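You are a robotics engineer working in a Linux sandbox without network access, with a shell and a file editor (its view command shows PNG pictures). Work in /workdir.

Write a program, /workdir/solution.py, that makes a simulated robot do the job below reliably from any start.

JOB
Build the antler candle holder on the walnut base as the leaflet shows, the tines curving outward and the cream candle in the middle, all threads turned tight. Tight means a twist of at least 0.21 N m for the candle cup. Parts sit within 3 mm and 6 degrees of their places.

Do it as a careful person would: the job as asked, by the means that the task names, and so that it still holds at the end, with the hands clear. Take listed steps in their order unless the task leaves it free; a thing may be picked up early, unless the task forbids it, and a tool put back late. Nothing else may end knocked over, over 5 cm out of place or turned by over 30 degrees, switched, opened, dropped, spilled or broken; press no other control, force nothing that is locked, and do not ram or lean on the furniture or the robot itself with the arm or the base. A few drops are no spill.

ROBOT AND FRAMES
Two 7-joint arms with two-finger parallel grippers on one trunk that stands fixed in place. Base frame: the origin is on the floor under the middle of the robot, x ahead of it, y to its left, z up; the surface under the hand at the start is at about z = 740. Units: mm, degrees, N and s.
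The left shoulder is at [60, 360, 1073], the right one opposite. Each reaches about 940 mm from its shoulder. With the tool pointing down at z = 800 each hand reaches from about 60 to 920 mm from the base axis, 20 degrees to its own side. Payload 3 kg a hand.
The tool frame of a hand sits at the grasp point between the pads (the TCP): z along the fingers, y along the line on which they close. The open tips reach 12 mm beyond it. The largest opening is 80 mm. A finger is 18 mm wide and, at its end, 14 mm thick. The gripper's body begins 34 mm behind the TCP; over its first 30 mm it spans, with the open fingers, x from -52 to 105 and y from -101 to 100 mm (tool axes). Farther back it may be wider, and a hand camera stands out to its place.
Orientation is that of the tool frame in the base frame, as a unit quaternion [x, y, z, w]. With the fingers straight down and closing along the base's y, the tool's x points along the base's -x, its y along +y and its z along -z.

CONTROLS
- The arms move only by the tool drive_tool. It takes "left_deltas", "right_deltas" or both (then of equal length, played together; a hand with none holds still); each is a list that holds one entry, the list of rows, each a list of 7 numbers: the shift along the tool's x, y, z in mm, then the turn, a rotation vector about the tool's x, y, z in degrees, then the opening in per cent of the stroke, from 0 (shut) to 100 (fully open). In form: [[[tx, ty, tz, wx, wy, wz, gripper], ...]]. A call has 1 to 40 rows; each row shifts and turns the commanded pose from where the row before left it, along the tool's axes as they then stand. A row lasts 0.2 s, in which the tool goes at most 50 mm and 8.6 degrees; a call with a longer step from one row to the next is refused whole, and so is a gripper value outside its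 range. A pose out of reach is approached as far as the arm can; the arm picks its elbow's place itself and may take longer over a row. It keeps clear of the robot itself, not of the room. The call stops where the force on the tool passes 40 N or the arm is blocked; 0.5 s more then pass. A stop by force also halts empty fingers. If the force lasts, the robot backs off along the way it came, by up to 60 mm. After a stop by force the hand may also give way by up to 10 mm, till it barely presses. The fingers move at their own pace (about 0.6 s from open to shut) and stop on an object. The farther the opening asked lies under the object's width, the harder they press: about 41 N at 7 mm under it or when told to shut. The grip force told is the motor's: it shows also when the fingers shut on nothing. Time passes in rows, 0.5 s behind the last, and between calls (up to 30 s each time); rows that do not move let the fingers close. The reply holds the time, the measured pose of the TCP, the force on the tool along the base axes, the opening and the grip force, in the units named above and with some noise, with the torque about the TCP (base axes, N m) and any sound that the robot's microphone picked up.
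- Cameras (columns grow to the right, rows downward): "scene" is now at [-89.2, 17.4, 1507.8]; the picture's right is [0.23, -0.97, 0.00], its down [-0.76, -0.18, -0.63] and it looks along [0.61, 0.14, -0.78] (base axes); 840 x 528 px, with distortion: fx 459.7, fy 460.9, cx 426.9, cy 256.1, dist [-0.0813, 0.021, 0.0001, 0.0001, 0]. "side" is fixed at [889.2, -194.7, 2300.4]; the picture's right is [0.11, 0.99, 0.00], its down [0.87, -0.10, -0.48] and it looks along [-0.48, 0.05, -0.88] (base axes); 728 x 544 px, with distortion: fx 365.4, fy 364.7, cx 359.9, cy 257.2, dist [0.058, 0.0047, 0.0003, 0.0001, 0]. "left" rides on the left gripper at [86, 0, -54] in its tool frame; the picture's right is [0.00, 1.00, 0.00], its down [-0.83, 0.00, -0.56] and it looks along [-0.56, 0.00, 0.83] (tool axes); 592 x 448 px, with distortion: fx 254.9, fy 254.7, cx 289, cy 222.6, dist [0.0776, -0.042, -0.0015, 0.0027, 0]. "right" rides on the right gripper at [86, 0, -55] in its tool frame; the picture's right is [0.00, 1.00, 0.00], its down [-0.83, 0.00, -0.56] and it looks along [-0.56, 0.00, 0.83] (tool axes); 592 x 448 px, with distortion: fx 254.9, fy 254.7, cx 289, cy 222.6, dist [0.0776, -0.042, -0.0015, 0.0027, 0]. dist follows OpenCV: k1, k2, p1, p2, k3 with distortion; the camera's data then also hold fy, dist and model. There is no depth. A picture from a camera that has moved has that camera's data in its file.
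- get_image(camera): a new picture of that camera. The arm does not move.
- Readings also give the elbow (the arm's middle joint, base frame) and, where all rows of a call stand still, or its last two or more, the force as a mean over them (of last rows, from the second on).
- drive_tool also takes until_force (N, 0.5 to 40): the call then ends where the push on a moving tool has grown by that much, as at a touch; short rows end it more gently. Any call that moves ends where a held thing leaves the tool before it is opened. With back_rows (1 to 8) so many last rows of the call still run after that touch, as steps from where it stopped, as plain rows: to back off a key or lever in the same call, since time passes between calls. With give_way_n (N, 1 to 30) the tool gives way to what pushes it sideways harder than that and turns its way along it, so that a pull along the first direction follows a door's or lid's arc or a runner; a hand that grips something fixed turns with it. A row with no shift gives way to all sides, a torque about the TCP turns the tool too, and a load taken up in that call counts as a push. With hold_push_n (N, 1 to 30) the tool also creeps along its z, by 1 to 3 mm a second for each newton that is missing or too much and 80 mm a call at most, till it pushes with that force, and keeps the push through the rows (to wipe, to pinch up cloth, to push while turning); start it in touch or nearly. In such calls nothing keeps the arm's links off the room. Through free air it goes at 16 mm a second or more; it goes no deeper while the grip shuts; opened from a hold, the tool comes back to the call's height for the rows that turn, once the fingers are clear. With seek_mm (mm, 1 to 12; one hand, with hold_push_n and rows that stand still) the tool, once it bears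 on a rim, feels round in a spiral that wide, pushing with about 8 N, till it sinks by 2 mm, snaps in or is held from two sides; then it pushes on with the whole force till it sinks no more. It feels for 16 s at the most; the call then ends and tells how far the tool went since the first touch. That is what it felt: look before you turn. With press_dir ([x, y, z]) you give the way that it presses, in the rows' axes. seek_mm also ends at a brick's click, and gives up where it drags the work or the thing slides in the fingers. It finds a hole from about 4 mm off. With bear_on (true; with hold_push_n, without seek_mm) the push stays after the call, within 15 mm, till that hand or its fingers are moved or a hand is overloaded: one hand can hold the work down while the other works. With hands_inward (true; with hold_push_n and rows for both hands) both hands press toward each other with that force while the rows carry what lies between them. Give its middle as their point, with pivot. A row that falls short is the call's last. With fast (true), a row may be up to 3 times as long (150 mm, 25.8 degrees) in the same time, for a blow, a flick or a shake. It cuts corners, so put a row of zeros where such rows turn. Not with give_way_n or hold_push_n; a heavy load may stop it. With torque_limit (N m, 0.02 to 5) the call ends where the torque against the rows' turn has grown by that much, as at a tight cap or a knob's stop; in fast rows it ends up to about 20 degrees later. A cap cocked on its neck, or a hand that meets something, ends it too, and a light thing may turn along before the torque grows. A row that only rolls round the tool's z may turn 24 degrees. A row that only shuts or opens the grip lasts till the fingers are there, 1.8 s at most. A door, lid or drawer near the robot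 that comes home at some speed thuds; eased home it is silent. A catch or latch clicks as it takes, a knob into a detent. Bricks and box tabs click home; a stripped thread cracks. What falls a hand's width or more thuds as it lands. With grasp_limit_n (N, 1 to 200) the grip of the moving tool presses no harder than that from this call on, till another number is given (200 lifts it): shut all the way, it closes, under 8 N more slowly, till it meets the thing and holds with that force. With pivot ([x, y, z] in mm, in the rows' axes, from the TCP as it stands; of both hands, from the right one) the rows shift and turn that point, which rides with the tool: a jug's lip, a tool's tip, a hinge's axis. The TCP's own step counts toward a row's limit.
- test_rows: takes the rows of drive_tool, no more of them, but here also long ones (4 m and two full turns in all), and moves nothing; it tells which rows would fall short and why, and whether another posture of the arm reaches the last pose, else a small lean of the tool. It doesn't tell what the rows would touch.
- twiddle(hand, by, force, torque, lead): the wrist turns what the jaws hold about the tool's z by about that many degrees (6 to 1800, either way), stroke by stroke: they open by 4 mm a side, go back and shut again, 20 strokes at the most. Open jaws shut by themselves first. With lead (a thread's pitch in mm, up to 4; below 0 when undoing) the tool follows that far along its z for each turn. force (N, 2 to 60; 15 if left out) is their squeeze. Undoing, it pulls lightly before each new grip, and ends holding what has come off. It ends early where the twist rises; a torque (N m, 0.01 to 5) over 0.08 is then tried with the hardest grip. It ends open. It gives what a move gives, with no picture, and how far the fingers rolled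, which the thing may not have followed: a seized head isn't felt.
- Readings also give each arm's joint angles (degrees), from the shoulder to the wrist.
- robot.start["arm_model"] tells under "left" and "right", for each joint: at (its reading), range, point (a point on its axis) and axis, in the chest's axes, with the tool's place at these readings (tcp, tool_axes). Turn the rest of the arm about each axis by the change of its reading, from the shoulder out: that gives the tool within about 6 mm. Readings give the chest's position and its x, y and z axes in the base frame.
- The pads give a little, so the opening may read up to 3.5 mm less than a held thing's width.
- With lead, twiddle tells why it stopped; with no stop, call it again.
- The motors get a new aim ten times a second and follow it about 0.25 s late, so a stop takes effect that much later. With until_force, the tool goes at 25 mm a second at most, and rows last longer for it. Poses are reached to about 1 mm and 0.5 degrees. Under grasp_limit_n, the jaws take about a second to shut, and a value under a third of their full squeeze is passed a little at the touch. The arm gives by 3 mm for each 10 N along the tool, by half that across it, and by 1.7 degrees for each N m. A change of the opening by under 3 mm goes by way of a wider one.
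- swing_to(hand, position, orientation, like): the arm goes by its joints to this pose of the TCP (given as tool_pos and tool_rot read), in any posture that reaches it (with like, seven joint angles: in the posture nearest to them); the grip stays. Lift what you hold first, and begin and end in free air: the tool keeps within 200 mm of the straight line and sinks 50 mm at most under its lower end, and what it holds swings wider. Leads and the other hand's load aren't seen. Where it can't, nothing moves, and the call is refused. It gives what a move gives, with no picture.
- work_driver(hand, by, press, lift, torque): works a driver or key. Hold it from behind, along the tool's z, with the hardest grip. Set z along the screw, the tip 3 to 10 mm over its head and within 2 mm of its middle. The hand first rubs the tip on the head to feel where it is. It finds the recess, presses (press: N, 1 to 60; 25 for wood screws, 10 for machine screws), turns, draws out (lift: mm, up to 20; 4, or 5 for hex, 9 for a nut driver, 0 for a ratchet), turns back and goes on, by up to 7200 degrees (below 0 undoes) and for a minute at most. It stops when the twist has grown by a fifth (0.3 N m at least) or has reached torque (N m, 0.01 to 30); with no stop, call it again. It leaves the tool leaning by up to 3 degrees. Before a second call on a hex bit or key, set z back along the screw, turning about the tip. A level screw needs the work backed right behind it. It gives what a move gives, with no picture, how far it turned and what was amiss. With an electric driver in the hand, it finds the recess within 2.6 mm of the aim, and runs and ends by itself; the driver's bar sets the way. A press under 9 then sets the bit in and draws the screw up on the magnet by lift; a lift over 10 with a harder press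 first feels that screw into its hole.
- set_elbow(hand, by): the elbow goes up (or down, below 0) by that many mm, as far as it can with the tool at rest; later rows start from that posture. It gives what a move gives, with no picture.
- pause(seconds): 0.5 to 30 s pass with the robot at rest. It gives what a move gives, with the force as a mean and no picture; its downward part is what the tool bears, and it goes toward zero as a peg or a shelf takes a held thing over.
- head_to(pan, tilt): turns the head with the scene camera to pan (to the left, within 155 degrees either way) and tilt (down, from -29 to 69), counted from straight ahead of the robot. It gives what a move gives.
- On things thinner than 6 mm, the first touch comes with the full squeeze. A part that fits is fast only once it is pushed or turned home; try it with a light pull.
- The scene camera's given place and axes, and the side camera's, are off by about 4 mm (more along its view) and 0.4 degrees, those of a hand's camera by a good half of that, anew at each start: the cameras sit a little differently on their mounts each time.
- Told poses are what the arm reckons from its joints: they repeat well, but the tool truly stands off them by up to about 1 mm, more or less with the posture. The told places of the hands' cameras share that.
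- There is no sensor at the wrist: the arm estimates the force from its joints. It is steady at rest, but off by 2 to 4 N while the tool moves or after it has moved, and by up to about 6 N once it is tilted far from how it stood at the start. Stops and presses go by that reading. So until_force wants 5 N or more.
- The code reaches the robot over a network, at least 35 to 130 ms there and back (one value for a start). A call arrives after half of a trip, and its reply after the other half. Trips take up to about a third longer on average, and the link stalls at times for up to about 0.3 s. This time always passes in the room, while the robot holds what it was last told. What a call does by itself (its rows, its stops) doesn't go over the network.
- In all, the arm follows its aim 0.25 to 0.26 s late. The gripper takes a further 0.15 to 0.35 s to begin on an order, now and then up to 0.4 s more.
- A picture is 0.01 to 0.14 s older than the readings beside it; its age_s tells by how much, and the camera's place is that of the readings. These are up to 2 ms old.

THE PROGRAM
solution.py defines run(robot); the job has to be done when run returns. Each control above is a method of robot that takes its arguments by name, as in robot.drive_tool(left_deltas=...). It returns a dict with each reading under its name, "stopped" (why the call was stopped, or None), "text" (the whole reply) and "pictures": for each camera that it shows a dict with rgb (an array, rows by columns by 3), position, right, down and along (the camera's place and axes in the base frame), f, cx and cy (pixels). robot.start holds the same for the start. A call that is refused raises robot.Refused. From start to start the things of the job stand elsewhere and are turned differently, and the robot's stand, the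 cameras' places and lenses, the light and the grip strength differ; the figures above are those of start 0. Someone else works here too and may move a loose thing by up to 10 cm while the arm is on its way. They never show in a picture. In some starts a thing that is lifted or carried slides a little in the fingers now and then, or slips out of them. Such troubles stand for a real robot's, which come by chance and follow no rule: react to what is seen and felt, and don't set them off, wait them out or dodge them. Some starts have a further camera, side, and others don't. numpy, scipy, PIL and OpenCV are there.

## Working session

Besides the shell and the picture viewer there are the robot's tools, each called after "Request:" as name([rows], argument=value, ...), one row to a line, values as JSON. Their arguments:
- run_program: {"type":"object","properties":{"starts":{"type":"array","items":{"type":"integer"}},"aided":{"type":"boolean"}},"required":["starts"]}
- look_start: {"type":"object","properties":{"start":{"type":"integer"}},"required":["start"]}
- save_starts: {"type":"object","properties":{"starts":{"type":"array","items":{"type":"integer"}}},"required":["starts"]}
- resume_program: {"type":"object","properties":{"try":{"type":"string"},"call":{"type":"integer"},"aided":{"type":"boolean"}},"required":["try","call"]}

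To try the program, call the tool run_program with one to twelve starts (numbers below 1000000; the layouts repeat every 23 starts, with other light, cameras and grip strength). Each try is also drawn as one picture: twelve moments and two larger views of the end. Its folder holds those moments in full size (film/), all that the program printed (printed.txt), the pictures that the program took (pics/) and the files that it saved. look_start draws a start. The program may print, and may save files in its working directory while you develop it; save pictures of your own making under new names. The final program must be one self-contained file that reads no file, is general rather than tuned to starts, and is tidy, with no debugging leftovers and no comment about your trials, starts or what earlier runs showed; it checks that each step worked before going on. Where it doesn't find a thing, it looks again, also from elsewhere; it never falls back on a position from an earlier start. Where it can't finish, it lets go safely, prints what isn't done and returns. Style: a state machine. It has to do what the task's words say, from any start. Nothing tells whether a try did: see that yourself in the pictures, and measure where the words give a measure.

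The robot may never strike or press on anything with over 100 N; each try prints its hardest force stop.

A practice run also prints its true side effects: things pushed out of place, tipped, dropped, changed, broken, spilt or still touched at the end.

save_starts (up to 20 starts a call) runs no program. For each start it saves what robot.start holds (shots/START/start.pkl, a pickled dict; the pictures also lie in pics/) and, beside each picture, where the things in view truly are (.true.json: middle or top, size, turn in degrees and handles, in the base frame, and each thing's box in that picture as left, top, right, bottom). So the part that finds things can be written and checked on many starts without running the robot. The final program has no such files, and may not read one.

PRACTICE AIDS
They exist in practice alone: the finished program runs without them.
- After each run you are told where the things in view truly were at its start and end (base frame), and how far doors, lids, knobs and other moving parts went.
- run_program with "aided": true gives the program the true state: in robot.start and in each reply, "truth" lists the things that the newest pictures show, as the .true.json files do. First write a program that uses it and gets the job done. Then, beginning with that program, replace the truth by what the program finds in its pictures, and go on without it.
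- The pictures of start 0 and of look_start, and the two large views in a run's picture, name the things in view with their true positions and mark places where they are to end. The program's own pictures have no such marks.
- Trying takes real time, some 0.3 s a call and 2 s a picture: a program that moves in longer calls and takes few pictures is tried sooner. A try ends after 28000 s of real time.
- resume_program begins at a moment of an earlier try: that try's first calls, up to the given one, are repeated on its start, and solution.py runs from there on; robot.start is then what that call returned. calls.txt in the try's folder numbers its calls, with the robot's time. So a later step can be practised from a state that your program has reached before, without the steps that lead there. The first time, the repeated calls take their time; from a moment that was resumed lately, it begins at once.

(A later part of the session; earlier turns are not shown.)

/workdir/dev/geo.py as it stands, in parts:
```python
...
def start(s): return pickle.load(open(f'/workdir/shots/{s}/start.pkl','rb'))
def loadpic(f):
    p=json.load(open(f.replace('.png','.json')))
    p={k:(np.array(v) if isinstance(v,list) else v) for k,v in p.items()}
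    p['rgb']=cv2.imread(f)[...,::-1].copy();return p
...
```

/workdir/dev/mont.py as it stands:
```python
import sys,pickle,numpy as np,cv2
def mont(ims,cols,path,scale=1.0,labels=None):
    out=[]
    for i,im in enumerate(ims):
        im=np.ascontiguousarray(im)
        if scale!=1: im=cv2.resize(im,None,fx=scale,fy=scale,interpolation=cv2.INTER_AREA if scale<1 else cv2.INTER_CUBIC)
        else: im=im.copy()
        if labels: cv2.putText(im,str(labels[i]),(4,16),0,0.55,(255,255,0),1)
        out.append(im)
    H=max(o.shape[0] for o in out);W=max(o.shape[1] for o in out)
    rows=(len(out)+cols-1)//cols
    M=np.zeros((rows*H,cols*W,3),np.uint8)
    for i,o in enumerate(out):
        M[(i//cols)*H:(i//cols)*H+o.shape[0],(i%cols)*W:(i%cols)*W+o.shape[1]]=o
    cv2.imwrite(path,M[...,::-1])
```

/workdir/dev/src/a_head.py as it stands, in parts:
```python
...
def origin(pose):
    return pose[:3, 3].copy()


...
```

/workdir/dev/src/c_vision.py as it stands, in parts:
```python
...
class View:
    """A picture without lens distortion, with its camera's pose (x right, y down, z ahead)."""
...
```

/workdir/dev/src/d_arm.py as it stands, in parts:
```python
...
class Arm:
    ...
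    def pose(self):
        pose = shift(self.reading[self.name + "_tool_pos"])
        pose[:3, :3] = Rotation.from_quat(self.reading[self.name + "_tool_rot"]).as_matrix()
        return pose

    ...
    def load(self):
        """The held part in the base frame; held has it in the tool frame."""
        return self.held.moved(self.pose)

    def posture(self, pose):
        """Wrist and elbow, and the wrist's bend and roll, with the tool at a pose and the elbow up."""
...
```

View /workdir/v/a.png

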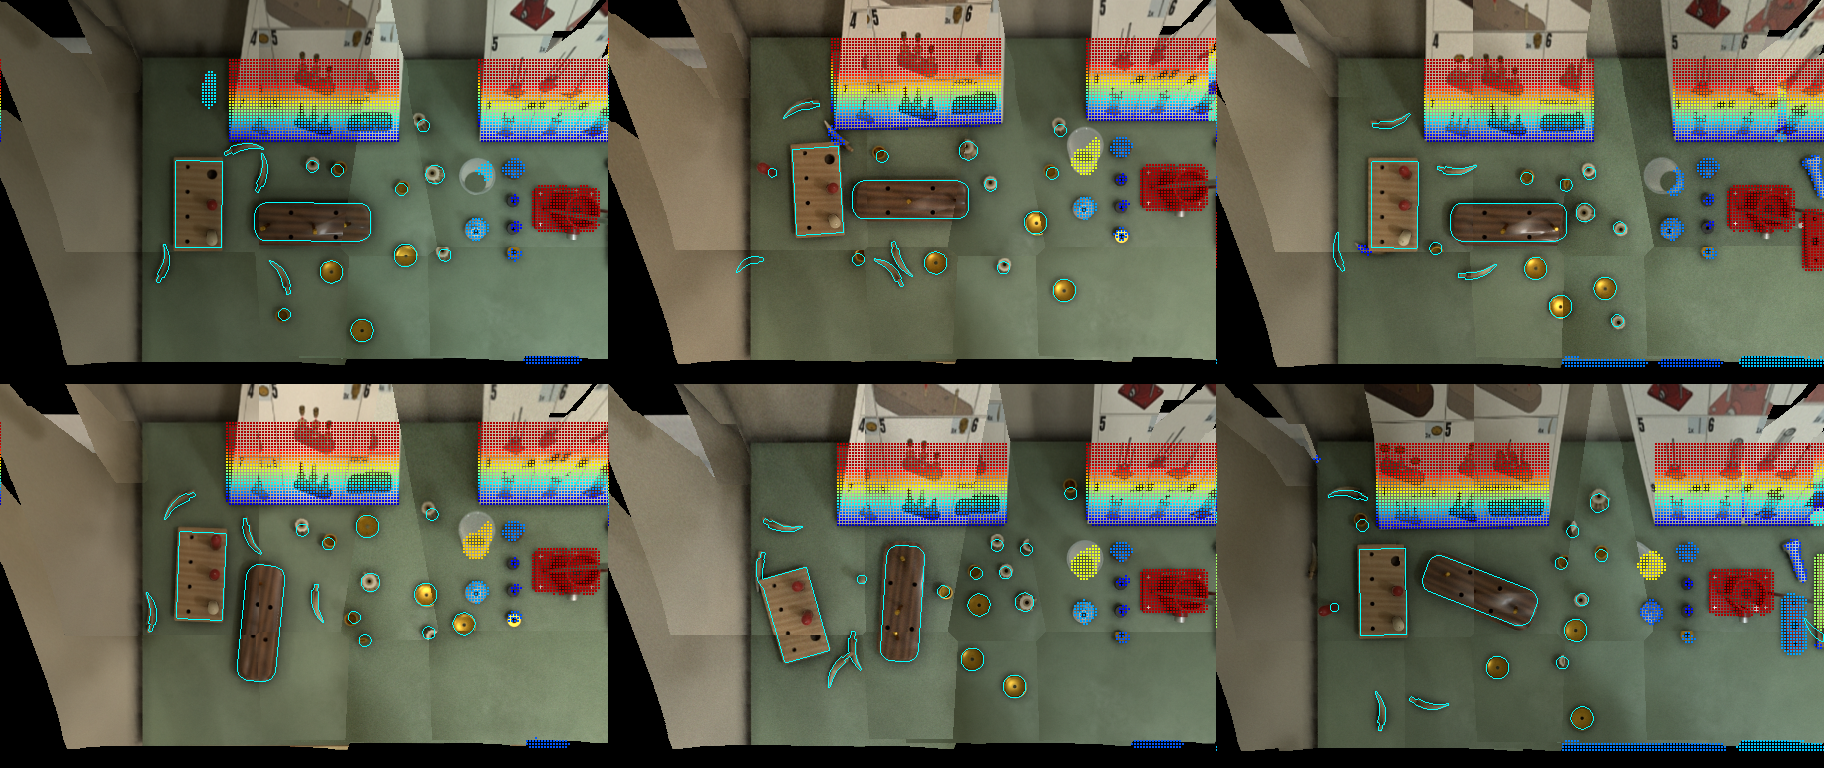

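View /workdir/v/b.png

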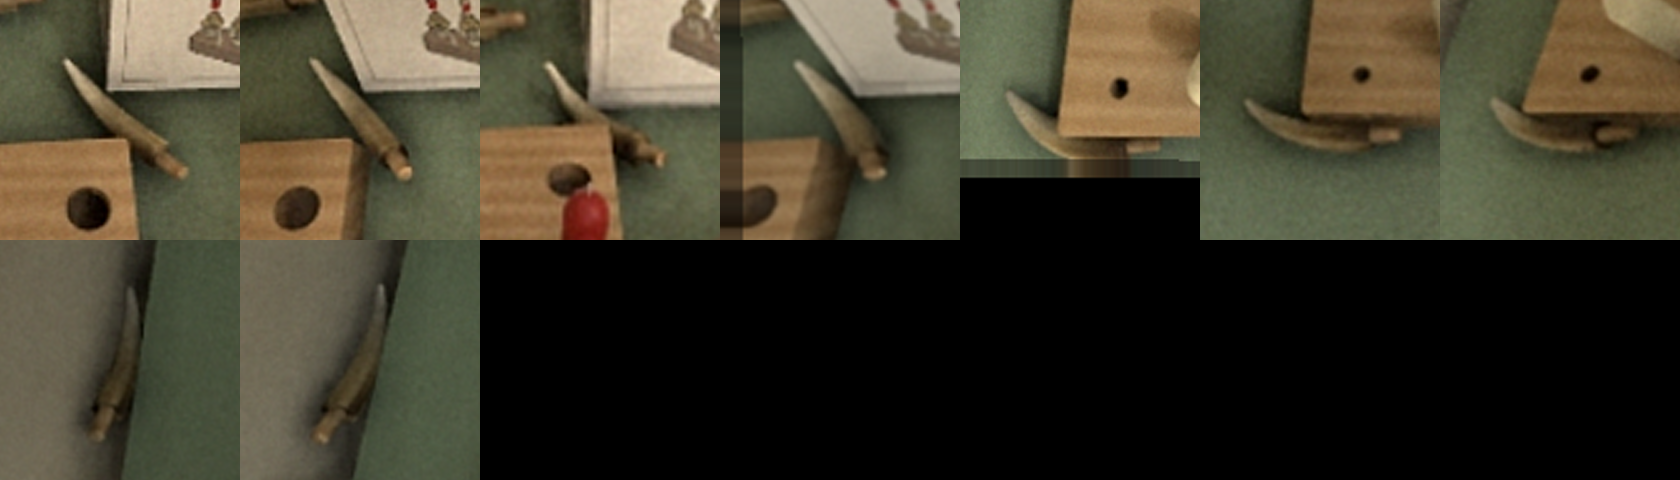

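```bash
cd /workdir/dev && grep -v "^\[(" ../runs/009_start46/log.txt | tail -48 | grep "hold_push\|TQ\|drive  t" | awk '/TQ/{print "   TQ",$NF; next} /w 39|w 40/{next} {print}' | sed 's/ q \[.*\] *\[/ [/; s/ q \[.*//' | cut -c1-200 | tr '\n' ' ' | sed 's/ \([0-9]* r drive\)/\n\1/g'; cat > /tmp/b.py <<'E'
import sys;sys.path.insert(0,'/workdir/dev')
from core import *
class R: start=start(3)
A=pickle.load(open('/workdir/runs/007_start3/pics.pkl','rb'));print()
for a in A[:2]+A[3:4]+A[8:15:2]+A[-3:]:
    arm=Arm(R,a[0]);arm.reading=a[2];w,e,b,r=arm.posture(arm.pose);q=a[2][a[0]+'_joint angles'];print(a[0],arm.roll_range,e.round(),np.round(a[2][a[0]+'_elbow']),round(b),q[5],round(r),arm.roll,round(norm(w-arm.shoulder)))
for n in(54,56,58,60):
    v=View(loadpic(glob.glob('/workdir/runs/004_start0/pics/%03d*.png'%n)[0]));print(origin(v.pose@inv(CAMERA_MOUNT))-[393,188,756])
E
python /tmp/b.py
```

```text
53 r drive {'hold_push_n': 4.0, 'torque_limit': 1} t 154.1 p [623.2, 17.2, 843.0] F [-2.8, 1.1, 4.6] T [-0.1, 0.26, -0.03] w 30.4 9.7    TQ -0.06
57 r drive  t 160.6 p [623.7, 17.7, 843.1] F [-0.3, 1.8, 3.9] T [-0.16, 0.22, 0.01] w 29.8 8.4    TQ -0.04    TQ -0.11    TQ -0.23
72 r drive {'hold_push_n': 7.0, 'torque_limit': 0.4} t 182.1 p [624.2, 17.4, 841.8] F [-0.1, 1.2, 6.1] T [0.03, 0.07, 0.03] w 30.2 15.5    TQ -0.15
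76 r drive  t 188.7 p [624.2, 17.2, 841.3] F [-2.2, 0.1, 4.1] T [0.05, -0.06, 0.25] w 29.4 12.3    TQ 0.16    TQ 0.03    TQ -0.18
91 r drive {'hold_push_n': 10.0, 'torque_limit': 0.4} t 210.5 p [623.8, 17.2, 842.8] F [-4.3, 0.2, 11.1] T [0.03, -0.08, -0.08] w 29.8 16.5    TQ -0.12
95 r drive  t 217.0 p [623.0, 17.4, 843.3] F [-4.7, 0.3, 10.6] T [0.1, -0.14, 0.03] w 29.8 16.5    TQ -0.05    TQ -0.17    TQ -0.09
110 r drive {'hold_push_n': 12, 'torque_limit': 0.4} t 238.4 p [625.5, 16.1, 843.0] F [3.0, -3.3, 8.9] T [-0.14, 0.26, 0.07] w 29.2 27.8    TQ 0.03
114 r drive  t 244.9 p [625.1, 15.9, 843.0] F [0.5, -5.1, 9.8] T [-0.08, 0.2, 0.35] w 29.6 28.0    TQ 0.15    TQ -0.19    TQ 0.01
129 r drive {'hold_push_n': 12, 'torque_limit': 0.4} t 267.4 p [623.6, 13.3, 843.2] F [-8.9, -8.1, 11.7] T [-0.14, 0.56, 0.1] w 29.2 27.9    TQ 0.02
133 r drive  t 274.0 p [623.8, 16.3, 843.1] F [-6.5, -4.5, 12.2] T [-0.02, 0.03, 0.3] w 30.0 28.3    TQ 0.03    TQ -0.13 
left [-119.  209.] [ 121.  329. 1392.] [ 119.  325. 1392.] 40 40.1 -11 -10.4 411
right [-209.  119.] [ 214. -250. 1339.] [ 233. -275. 1337.] 58 52.5 -146 -147.8 479
left [-119.  209.] [ 122.  329. 1392.] [ 119.  323. 1392.] 40 39.9 -101 -100.1 411
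left [-119.  209.] [ 262.  278. 1317.] [ 269.  295. 1316.] 66 65.5 -19 -21.8 575
left [-119.  209.] [ 193.  295. 1364.] [ 198.  304. 1364.] 35 35.4 -30 -31.8 458
left [-119.  209.] [ 236.  284. 1337.] [ 235.  281. 1337.] 39 39.5 -114 -113.0 520
left [-119.  209.] [ 235.  293. 1341.] [ 247.  325. 1338.] 48 48.9 75 68.6 526
right [-209.  119.] [ 268. -194. 1263.] [ 323. -259. 1239.] 64 71.8 -57 -42.2 640
right [-209.  119.] [ 259. -194. 1271.] [ 291. -232. 1265.] 58 58.1 87 96.2 630
right [-209.  119.] [ 270. -189. 1256.] [ 209. -111. 1223.] 55 64.3 -223 119.2 645
[33.63  0.24 95.85]
[15.9   0.66 76.73]
[ 6.9   0.35 62.39]
[ 3.33  6.3  62.43]
```

```bash
cd /workdir && ls -la . dev dev/src && cat dev/src/a_head.py dev/src/b_shapes.py
```

```text
.:
total 40
drwxr-xr-x  8 agent agent 4096 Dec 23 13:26 .
drwxr-xr-x 22 root  root  4096 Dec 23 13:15 ..
drwxr-xr-x  3 agent agent 4096 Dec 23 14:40 dev
drwxr-xr-x  2 agent agent 4096 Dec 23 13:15 pics
drwxr-xr-x 17 agent agent 4096 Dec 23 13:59 runs
drwxr-xr-x 42 agent agent 4096 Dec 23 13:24 shots
-rw-r--r--  1 agent agent 4207 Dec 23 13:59 solution.py
drwxr-xr-x  3 agent agent 4096 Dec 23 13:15 start0
drwxr-xr-x  2 agent agent 4096 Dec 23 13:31 v

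dev:
total 76
drwxr-xr-x 3 agent agent 4096 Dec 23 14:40 .
drwxr-xr-x 8 agent agent 4096 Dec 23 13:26 ..
-rw-r--r-- 1 agent agent 2499 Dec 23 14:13 ba.py
-rw-r--r-- 1 agent agent 2109 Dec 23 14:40 chk.py
-rw-r--r-- 1 agent agent 2113 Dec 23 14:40 core.py
-rw-r--r-- 1 agent agent 1165 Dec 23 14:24 core0.py
-rw-r--r-- 1 agent agent  470 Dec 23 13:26 e1.py
-rw-r--r-- 1 agent agent 1292 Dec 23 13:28 e2.py
-rw-r--r-- 1 agent agent 1049 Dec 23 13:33 e3.py
-rw-r--r-- 1 agent agent 2462 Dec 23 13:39 e4.py
-rw-r--r-- 1 agent agent 3548 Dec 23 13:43 e5.py
-rw-r--r-- 1 agent agent 1141 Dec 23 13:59 e6.py
-rw-r--r-- 1 agent agent 2426 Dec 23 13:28 geo.py
-rw-r--r-- 1 agent agent 1797 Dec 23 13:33 m1.py
-rw-r--r-- 1 agent agent 1432 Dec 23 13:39 m2.py
-rw-r--r-- 1 agent agent 2546 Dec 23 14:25 m3.py
-rw-r--r-- 1 agent agent  699 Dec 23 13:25 mont.py
drwxr-xr-x 2 agent agent 4096 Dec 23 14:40 src
-rw-r--r-- 1 agent agent 3066 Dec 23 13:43 xlib.py

dev/src:
total 60
drwxr-xr-x 2 agent agent  4096 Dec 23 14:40 .
drwxr-xr-x 3 agent agent  4096 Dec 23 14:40 ..
-rw-r--r-- 1 agent agent  3448 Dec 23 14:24 a_head.py
-rw-r--r-- 1 agent agent  5038 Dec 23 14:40 b_shapes.py
-rw-r--r-- 1 agent agent 14337 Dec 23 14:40 c_vision.py
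-rw-r--r-- 1 agent agent 13871 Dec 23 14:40 d_arm.py
-rw-r--r-- 1 agent agent  8065 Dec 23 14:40 e_world.py
"""Builds the antler candle holder on the walnut base, in the leaflet's order.

The left arm assembles. The right arm brings parts that are out of the left arm's reach and
hands it the tines, which lie flat and have to be stood up. Everything is found with the two
hand cameras by fitting simple models of the parts to the pictures. The state machine is the
class Job at the end of the file.

Units are mm, degrees and N. A pose is a 4 x 4 matrix.
"""
import enum
import itertools
from dataclasses import dataclass

import cv2
import numpy as np
from numpy.linalg import inv, norm
from scipy import ndimage
from scipy.spatial import ConvexHull, cKDTree
from scipy.spatial.transform import Rotation

# ----------------------------------------------------------------------------- geometry

X, Y, Z = np.eye(3)
TABLE = 740.0


def shift(offset):
    pose = np.eye(4)
    pose[:3, 3] = offset
    return pose


def turn(vector):
    """The pose that turns about a vector by as many degrees as the vector is long."""
    pose = np.eye(4)
    pose[:3, :3] = cv2.Rodrigues(np.radians(np.asarray(vector, float)))[0]
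    return pose


def turn_of(pose):
    return Rotation.from_matrix(pose[:3, :3]).as_rotvec(degrees=True)


def unit(vector):
    return vector / np.maximum(norm(vector, axis=-1, keepdims=True), 1e-9)


def angle(a, b):
    return np.degrees(np.arctan2(norm(np.cross(a, b)), np.dot(a, b)))


def heading(vector):
    return np.degrees(np.arctan2(vector[1], vector[0]))


def wrap(degrees):
    return (degrees + 180) % 360 - 180


def tip_over(a, b):
    """The shortest turn that takes direction a to direction b."""
    axis = np.cross(a, b)
    return turn(angle(a, b) * (unit(axis) if norm(axis) > 1e-9 else X))


def about(point, turning):
    """The same turn, made about a point."""
    return shift(point) @ turning @ shift(-np.asarray(point))


def apply(pose, points):
    return np.asarray(points) @ pose[:3, :3].T + pose[:3, 3]


def origin(pose):
    return pose[:3, 3].copy()


def ring(radius, z, count=24):
    a = np.linspace(0, 2 * np.pi, count, endpoint=False)
    return np.c_[radius * np.cos(a), radius * np.sin(a), np.full(count, float(z))]


def lathe(*profile):
    """Corners of a convex round body from its (radius, height) pairs."""
    return np.vstack([ring(radius, z) for radius, z in profile])


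def board(length, width, *profile):
    """Corners of a rounded board; the profile is that of its corners, widest first."""
    half = np.array([length, width, 0]) / 2 - profile[0][0] * (X + Y)
    return np.vstack([lathe(*profile) + half * (a, b, 0) for a in (-1, 1) for b in (-1, 1)])


def box(xs, ys, zs):
    return np.array(list(itertools.product(xs, ys, zs)), float)


def grid(xs, ys, z):
    """Points of a level grid, as an array of rows by columns by 3."""
    return np.stack([*np.meshgrid(xs, ys, indexing="ij"), np.full((len(xs), len(ys)), z)], -1)


def skin(corners, spacing=4.0):
    """Points spread over the surface of a convex body."""
    points = []
    for a, b, c in corners[ConvexHull(corners).simplices]:
        steps = np.linspace(0, 1, int(max(norm(b - a), norm(c - a)) / spacing * 1.5) + 2)
        u, v = (g.reshape(-1, 1) for g in np.meshgrid(steps, steps))
        points.append((a + u * (b - a) + v * (c - a))[(u + v).ravel() < 1.001])
    points = np.vstack(points)
    return points[np.unique(np.round(points / spacing), axis=0, return_index=True)[1]]


DOWN = turn(180 * Y)


# ----------------------------------------------------------------------------- the parts

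class Kind:
    """The shape of a kind of part, with z along its axis as it is mounted.

    pieces are convex bodies as (colour, corners). marks are circles that face up and are darker
    inside, as (centre, radius). heart is a point well inside, width what the jaws read on it.
    """

    def __init__(self, name, pieces, heart, marks=(), width=0.0):
        self.name, self.pieces, self.marks, self.width = name, pieces, marks, width
        self.heart = np.array(heart, float)
        self.colour = pieces[0][0]
        self.corners = np.vstack([corners for _, corners in pieces])
        self.cloud = np.vstack([skin(corners) for _, corners in pieces])
        self.faces = [ConvexHull(corners).equations for _, corners in pieces]
        self.height = self.corners[:, 2].max()


STUDS = np.array([(-100, 0, 87), (100, 0, 87), (0, 0, 113.0)])
HOLES = box((-50, 50), (-27, 27), (40,))
PEG_LENGTH = 18.0
# Along the tine from its shoulder to its tip: outward, up, radius.
TINE_LINE = np.array([(0, 0, 9.0), (0.6, 12, 8.8), (2.2, 24, 8.1), (5.4, 36, 7.3), (10.1, 47, 6.3),
                      (16.6, 57, 5.0), (24.2, 66, 3.4), (30.9, 73.4, 1.6)])


def tine_section(height):
    """The pose of the tine's cross-section at a height over its shoulder, and its radius."""
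    out, up, radius = TINE_LINE.T
    slope = np.interp(height, up, np.r_[0, np.gradient(out, up)[1:]])
    centre = np.interp(height, up, out) * X + height * Z
    thickness = np.interp(height, up, radius) if height >= 0 else 4.8
    return shift(centre) @ turn(np.degrees(np.arctan(slope)) * Y), thickness


def tine_pieces():
    rings = [apply(pose, ring(r, 0, 16)) for pose, r in map(tine_section, TINE_LINE[:, 1])]
    body = [("bone", np.vstack(pair)) for pair in zip(rings, rings[1:])]
    return body + [("bone", lathe((3.9, -PEG_LENGTH), (4.8, 1 - PEG_LENGTH), (4.8, 0)))]


def candle(name, colour):
    return Kind(name, [(colour, lathe((10, 0), (10.8, 1), (10.8, 67), (7.5, 73), (2, 77)))],
                heart=45 * Z, width=21.3)


BASE = Kind("base",
            [("wood", board(290, 95, (30, 0), (30, 36), (26, 40)))]
            + [("brass", lathe((3.9, 40), (3.9, top - 1), (3, top)) + x * X) for x, _, top in STUDS],
            heart=(20, 0, 38), marks=[(hole, 5.0) for hole in HOLES])
RACK = Kind("rack", [("wood", board(216, 116, (3, 0), (3, 26)))], heart=24 * Z)
CROWN = Kind("crown", [("bone", lathe((18, 0), (23, 10), (16.5, 26)))], heart=15 * Z,
             marks=[(26 * Z, 4.4), (26 * Z, 9.6)], width=44)
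SLEEVE = Kind("sleeve", [("bone", lathe((15, 0), (15, 34)))], heart=20 * Z,
              marks=[(34 * Z, 4.4), (34 * Z, 9.2)], width=29.7)
PAN = Kind("pan", [("brass", lathe((21, 0), (24.5, 3), (28, 10.5)))], heart=(12, 0, 5),
           marks=[(1.5 * Z, 4.2)], width=54.5)
CUP = Kind("cup", [("brass", lathe((14, 11), (14, 30))), ("brass", lathe((15, 30), (15, 32))),
                   ("brass", lathe((9.5, 0), (9.5, 11)))],
           heart=21 * Z, marks=[(32 * Z, 11.8)], width=29)
TINE = Kind("tine", tine_pieces(), heart=(2.9, 0, 24))
RED, CREAM = candle("red candle", "red"), candle("cream candle", "cream")


@dataclass(eq=False)
class Thing:
    """A part at a pose. What is below the height sunk, along its own axis, is in a hole."""

    kind: Kind
    pose: np.ndarray
    sunk: float = -np.inf

    @property
    def heart(self):
        return apply(self.pose, self.kind.heart)

    @property
    def axis(self):
        return self.pose[:3, 2]

    @property
    def cloud(self):
        return apply(self.pose, self.kind.cloud)

    @property
    def pieces(self):
        return [apply(self.pose, corners) for _, corners in self.kind.pieces]

    def moved(self, motion):
        return Thing(self.kind, motion @ self.pose, self.sunk)

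    def pieces_before(self, point, eye):
        """The pieces that can come between the eye and what lies round a point."""
        own_point, own_eye = apply(inv(self.pose), [point, eye])
        for corners, faces in zip(self.pieces, self.kind.faces):
            facing = faces[np.argmax(faces @ np.r_[own_point, 1]), :3]
            if corners[:, 2].min() > point[2] or facing @ (own_eye - own_point) < 0:
                yield corners

    def overlap(self, other):
        """The share of this thing that coincides with the other."""
        if norm(self.heart - other.heart) > 200:
            return 0.0
        return np.mean(cKDTree(other.cloud).query(self.cloud[::3])[0] < 5)


def laid(kind, tilt, yaws, floor=TABLE, sunk=-np.inf):
    """A part resting on a floor with its heart over the origin, at each of several yaws."""
    things = [Thing(kind, turn(yaw * Z) @ tilt, sunk) for yaw in yaws]
    return [t.moved(shift(np.r_[-t.heart[:2], floor - apply(t.pose, kind.corners)[:, 2].min()]))
            for t in things]


def tine_lying(side):
    """How a tine lies on either side, with its tip down on the table."""
    return turn(13 * Y) @ turn(90 * side * X)
```

```bash
cd /workdir && cat dev/src/c_vision.py
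```

```text
# ----------------------------------------------------------------------------- pictures

CAMERA_MOUNT = np.array([[0, -0.8267, -0.5627, 85.65], [1, 0, 0, 0],
                         [0, -0.5627, 0.8267, -54.7], [0, 0, 0, 1]])
FINGER = [np.vstack([box((-9, 9), (0, 14.2), (-7, 8.4)), box((-4, 4), (0, 14.2), (12,))]),
          np.vstack([box((-9, 9), (8, 15.5), (-7,)), box((-9, 9), (17, 26.5), (-23,))]),
          box((-10, 10), (12, 26.5), (-34, -23))]
PALM = box((-18, 18), (-100, 100), (-40, -35))
# Edges of a finger that its camera sees: two ends and the way to the brighter side.
FINGER_EDGES = [((9, 9.2, -5), (9, 9.2, 1), Y), ((9, 9.2, 1), (9, 9.2, 6.5), Y),
                ((9, 14.2, -5), (9, 14.2, 6.5), -Y),
                ((9, 1, 8.4), (9, 7.5, 8.4), Z), ((-9, 1.5, -6.2), (-9, 7, -6.2), -Z)]
# Ranges of log(R/G) and log(B/G), counted from the colour of the table.
COLOURS = {"table": ((-0.2, 0.075), (-0.25, 0.09)), "bone": ((0.11, 0.42), (-0.48, 0.13)),
           "cream": ((0.11, 0.26), (-0.2, 0.1)), "wood": ((0.24, 0.6), (-0.42, 0.1)),
           "brass": ((0.12, 2.0), (-4, -0.45)), "red": ((0.7, 4), (-0.42, 0.5))}
EDGE_WEIGHTS = np.array([3.0, 1.0, 0.7])


class View:
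    """A picture without lens distortion, with its camera's pose (x right, y down, z ahead)."""

    def __init__(self, picture):
        self.pose = np.eye(4)
        self.pose[:3] = np.stack([picture[k] for k in ("right", "down", "along", "position")], 1)
        self.lens = np.array([[picture["f"], 0, picture["cx"]],
                              [0, picture.get("fy", picture["f"]), picture["cy"]], [0, 0, 1.0]])
        rgb = np.asarray(picture["rgb"], np.float32)
        maps = cv2.initUndistortRectifyMap(self.lens, np.array(picture.get("dist", [0.0] * 5)),
                                           None, self.lens, rgb.shape[1::-1], cv2.CV_32FC1)
        self.rgb = cv2.remap(rgb, *maps, cv2.INTER_CUBIC, borderMode=cv2.BORDER_REPLICATE)
        self.open = cv2.remap(np.ones(rgb.shape[:2], np.uint8), *maps, cv2.INTER_NEAREST)
        red, green, blue = np.log(cv2.GaussianBlur(self.rgb, (0, 0), 0.7).clip(0) + 4).T
        self.tone = np.ascontiguousarray(np.array([red - green, blue - green, green]).T)
        self.colours = {}
        self.tool = self.opening = None

    def project(self, points):
        seen = apply(inv(self.pose), points)
        return (seen / np.maximum(seen[..., 2:], 1.0)) @ self.lens[:2].T

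    @staticmethod
    def read(image, pixels):
        """The image's values at any array of pixels; nought outside it."""
        flat = np.clip(pixels, -99, 9999).reshape(-1, 2).astype(np.float32)
        rows = np.pad(flat, ((0, 512 - len(flat) % 512), (0, 0))).reshape(-1, 512, 2)
        values = cv2.remap(image, rows, None, cv2.INTER_LINEAR).reshape(-1, *image.shape[2:])
        return values[:len(flat)].reshape(pixels.shape[:-1] + image.shape[2:])

    def colour(self, name):
        """How well each pixel matches a colour, from 0 to 1."""
        if name not in self.colours:
            (a0, a1), (b0, b1) = COLOURS[name]
            a, b = self.tone[..., 0], self.tone[..., 1]
            inside = np.minimum.reduce([a - a0, a1 - a, (b - b0) / 2, (b1 - b) / 2])
            self.colours[name] = np.clip(0.5 + inside / 0.06, 0, 1)
        return self.colours[name]

    def shows_table(self, points):
        return self.read(self.colour("table") * self.open, self.project(points)) > 0.75

    def open_past(self, pieces):
        """The mask of the pixels that these convex bodies do not cover."""
        covered = np.zeros_like(self.open)
        for corners in pieces:
            hull = cv2.convexHull(np.clip(self.project(corners), -9999, 9999).astype(np.float32))
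            cv2.fillConvexPoly(covered, np.round(hull).astype(np.int32), 1)
        return self.open & ~cv2.dilate(covered, np.ones((5, 5), np.uint8))

    def open_to(self, point, things):
        """The mask of the pixels not covered by those things that are nearer than a point."""
        eye = origin(self.pose)
        return self.open_past([piece for thing in things if norm(thing.heart - point) < 260
                               for piece in thing.pieces_before(point, eye)])


def hand_pieces(opening):
    return [PALM] + [(piece + opening / 2 * Y) * (1, side, 1) for piece in FINGER for side in (1, -1)]


def mount_error(views, opening):
    """How far a hand's camera sits off its nominal mount, judged by where it sees the fingers."""
    view, light = views[0], np.mean([v.rgb.mean(2) for v in views], 0)
    light = cv2.GaussianBlur(np.sqrt(light.clip(0)), (0, 0), 0.7)
    points, brighter = [], []
    for (a, b, way), side in itertools.product(FINGER_EDGES, (1, -1)):
        points.extend((np.linspace(a, b, 6) + opening / 2 * Y) * (1, side, 1))
        brighter.extend([way * (1, side, 1)] * 6)
    tool = view.pose @ inv(CAMERA_MOUNT)
    best = np.zeros(3)
    for step, count, across in ((0.8, 12, 0.9), (0.25, 6, 0.5), (0.06, 6, 0.5)):
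        tries = best + box(*[step * np.arange(-count, count + 1)] * 3)
        bright, dark = (view.read(light, view.project(apply(
            tool, np.add(points, np.multiply(brighter, s)) - tries[:, None]))) for s in (across, -across))
        best = tries[np.argmax((bright - dark).mean(1))]
    return best


# ----------------------------------------------------------------------------- fitting

def outline(thing, view, step=2.5):
    """Points on a thing's silhouette: yields (colour, points, outward normals in the picture)."""
    hulls = []
    for (colour, _), corners in zip(thing.kind.pieces, thing.pieces):
        pixels = view.project(corners)
        order = cv2.convexHull(pixels.astype(np.float32), returnPoints=False).ravel()
        order = np.r_[order, order[0]]
        sides = np.diff(pixels[order], axis=0)
        normals = unit(sides)[:, ::-1] * (1, -1)
        hulls.append((colour, corners[order], np.r_[0, np.cumsum(norm(sides, axis=1))], normals,
                      np.sum(normals * pixels[order[1:]], 1)))
    for colour, corners, way, normals, _ in hulls:
        count = int(np.clip(way[-1] / step, 4, 150))
        at = np.interp((np.arange(count) + 0.5) / count * way[-1], way, np.arange(len(way)))
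        side = np.minimum(at.astype(int), len(normals) - 1)
        points = corners[side] + (at - side)[:, None] * (corners[side + 1] - corners[side])
        beyond = view.project(points) + 0.7 * normals[side]
        free = np.all([(beyond @ n.T > d).any(1) for c, _, _, n, d in hulls if c == colour], 0)
        free &= (points - origin(thing.pose)) @ thing.axis > thing.sunk
        yield colour, points[free], normals[side][free]


def mark_lines(thing, view):
    """Points on the marks that face the camera, in the form that outline gives."""
    for centre, radius in thing.kind.marks:
        if unit(origin(view.pose) - apply(thing.pose, centre)) @ thing.axis > 0.25:
            points = apply(thing.pose, ring(radius, 0) + centre)
            pixels = view.project(points)
            along = unit(np.roll(pixels, -1, 0) - np.roll(pixels, 1, 0))
            yield "mark", points, along[:, ::-1] * (-1, 1)


def find_edges(thing, view, mask, reach):
    """For each visible point of the model's lines, how far off the edge is in the picture.

    Returns the points, their normals, the offsets in pixels, how clear each edge is (0 to 1) and
    which of the points are on marks.
    """
    steps = np.arange(-reach - 2, reach + 2.01, 0.5)
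    at = steps[4:-4]
    found = []
    for colour, points, normals in itertools.chain(outline(thing, view), mark_lines(thing, view)):
        line = view.project(points)[:, None] + steps[:, None] * normals[:, None]
        seen = view.read(mask, line[:, abs(steps) <= 1.5]).all(1)
        line = line[seen]
        tone = view.read(view.tone, line)
        change = tone[:, 6:-2] - tone[:, 2:-6]
        if colour == "mark":
            light = np.exp(tone[..., 2] + tone[..., 0])
            strength = 2 * (light[:, 6:-2] - light[:, 2:-6]).clip(0) / light.mean(1, keepdims=True)
        else:
            match = view.read(view.colour(colour), line)
            strength = (norm(change * EDGE_WEIGHTS, axis=2) * (0.2 + 0.8 * match[:, :-8])
                        * (1 - 0.75 * match[:, 8:]))
        peak = np.argmax(strength * (1 - 0.4 * (at / reach) ** 2), 1)
        top = strength[np.arange(len(peak)), peak]
        crest = (strength - 0.6 * top[:, None]).clip(0) * (abs(at - at[peak, None]) < 1.6) + 1e-9
        found.append((points[seen], normals[seen], crest @ at / crest.sum(1), np.minimum(top / 0.3, 1),
                      np.full(len(top), colour == "mark")))
    return [np.concatenate(column) for column in zip(*found)]


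def fit(thing, views, leeway, others=(), frame=None, reach=5.0):
    """Moves a thing till its lines lie on the edges in the views; returns the share that do.

    leeway is how far it may plausibly be off along and about the axes of frame (the base's axes
    at its heart if left out). Views after the first may each be off by a pixel or two.
    """
    frame = shift(thing.heart) if frame is None else frame
    rest = inv(frame) @ thing.pose
    masks = [view.open_to(thing.heart, [o for o in others if o is not thing]) for view in views]
    stiffness = 1 / np.maximum(np.r_[leeway, 0, 0, [1.5] * (2 * len(views) - 2)], 1e-3) ** 2
    moved = np.zeros(len(stiffness))
    for span in (reach, reach, max(3.0, reach // 2), 3.0, 2.0, 2.0, 2.0):
        system, pull = np.diag(stiffness), -stiffness * moved
        agreed, marks = [], []
        centre = origin(frame) + frame[:3, :3] @ moved[:3]
        for i, (view, mask) in enumerate(zip(views, masks)):
            slip = slice(6 + 2 * i, 8 + 2 * i)
            view.lens[:2, 2] += moved[slip]
            points, normals, offsets, clear, on_mark = find_edges(thing, view, mask, span)
            view.lens[:2, 2] -= moved[slip]
            pixels = view.project(points)
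            slope = np.stack([np.sum((view.project(points + 0.1 * axis) - pixels) * normals, 1)
                              for axis in frame[:3, :3].T], 1) * 10
            rows = np.zeros((len(points), len(moved)))
            rows[:, :3], rows[:, slip] = slope, normals
            rows[:, 3:6] = np.radians(np.cross((points - centre) @ frame[:3, :3], slope))
            weight = clear / (1 + (offsets / (0.4 * span)) ** 2) ** 2
            system += rows.T * weight @ rows
            pull += rows.T @ (weight * offsets)
            agreed.extend((abs(offsets) < np.maximum(1.0, 0.7 * norm(slope, axis=1))) * clear)
            marks.extend(on_mark)
        moved += np.linalg.solve(system, pull)
        thing.pose = frame @ shift(moved[:3]) @ turn(moved[3:6]) @ rest
    share = sum(agreed) / max(len(agreed), 20)
    return min(share, np.mean(agreed, where=marks) + 0.2) if sum(marks) >= 20 else share


def likeness(thing, views, masks, offsets=np.zeros((1, 3))):
    """For each offset, how well the colours bear out a thing's silhouette and how much is in view."""
    total = count = shown = 0
    for view, mask in zip(views, masks):
        lines = [line[1:] for line in outline(thing, view, 4.0) if line[0] == thing.kind.colour]
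        points, normals = (np.concatenate(column) for column in zip(*lines))
        slide = view.project(thing.heart + offsets) - view.project(thing.heart)
        pixels = view.project(points) + slide[:, None]
        margin = normals * max(2.0, 2.5 * view.lens[0, 0] / apply(inv(view.pose), thing.heart)[2])
        inner, outer = pixels - margin, pixels + 1.4 * margin
        own, table = view.colour(thing.kind.colour), view.colour("table")
        seen = view.read(mask, inner) * view.read(mask, outer)
        score = view.read(own, inner) * (1 - 0.8 * view.read(own, outer)) - view.read(table, inner)
        total, count, shown = total + (seen * score).sum(1), count + seen.sum(1), max(shown, len(points))
    return total / np.maximum(count, 0.5 * shown + 1), count / (shown + 1)


def best_views(point, views, others, count=4):
    """The nearest views in which a point is not hidden."""
    showing = (view for view in sorted(views, key=lambda v: norm(origin(v.pose) - point))
               if view.read(view.open, view.project(point))
               and view.read(view.open_to(point, others), view.project(point)))
    return list(itertools.islice(showing, count))


def search(rests, views, places, allowed, others, leeway):
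    """Looks for a part in any of its resting poses at the allowed places of a grid.

    Returns (confidence, thing) for each likely spot, the best first.
    """
    kind = rests[0].kind
    hearts = places * (1, 1, 0) + rests[0].heart[2] * Z
    seen, own, table = np.sum([[view.read(view.open * share, pixels) for share in
                                (np.float32(1), view.colour(kind.colour), view.colour("table"))]
                               for view in views for pixels in [view.project(hearts)]], 0)
    seeds = allowed & (own > 0.4 * seen) & (table < 0.25 * seen)
    breadth = 33 if kind in (BASE, RACK) else 3
    labels, count = ndimage.label(ndimage.uniform_filter(seeds.astype(float), breadth) > 0.7)
    found = []
    for label in range(1, count + 1):
        spots = hearts[labels == label]
        centre = spots[np.argmin(norm(spots - spots.mean(0), axis=1))]
        near = best_views(centre, views, others)
        if len(spots) < 3 or not near:
            continue
        masks = [view.open_to(centre, others) for view in near]
        offsets = spots - centre
        if len(spots) > 400:
            offsets = np.unique(np.round(offsets / 6), axis=0) * 6
        guesses = []
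        for rest in rests:
            thing = rest.moved(shift(centre * (1, 1, 0)))
            scores, _ = likeness(thing, near[:3], masks, offsets)
            guesses.append((scores.max(), thing.moved(shift(offsets[scores.argmax()]))))
        guesses.sort(key=lambda guess: -guess[0])
        for score, thing in guesses[:8 if kind is TINE else 2]:
            if score > max(0.2, 0.6 * guesses[0][0]):
                edges = fit(thing, near, leeway, others)
                found.append(((edges + likeness(thing, near, masks)[0][0]) / 2, thing))
                thing.dbg = (round(float(score), 2), round(float(edges), 2), len(near))
    return sorted(found, key=lambda find: -find[0])
```

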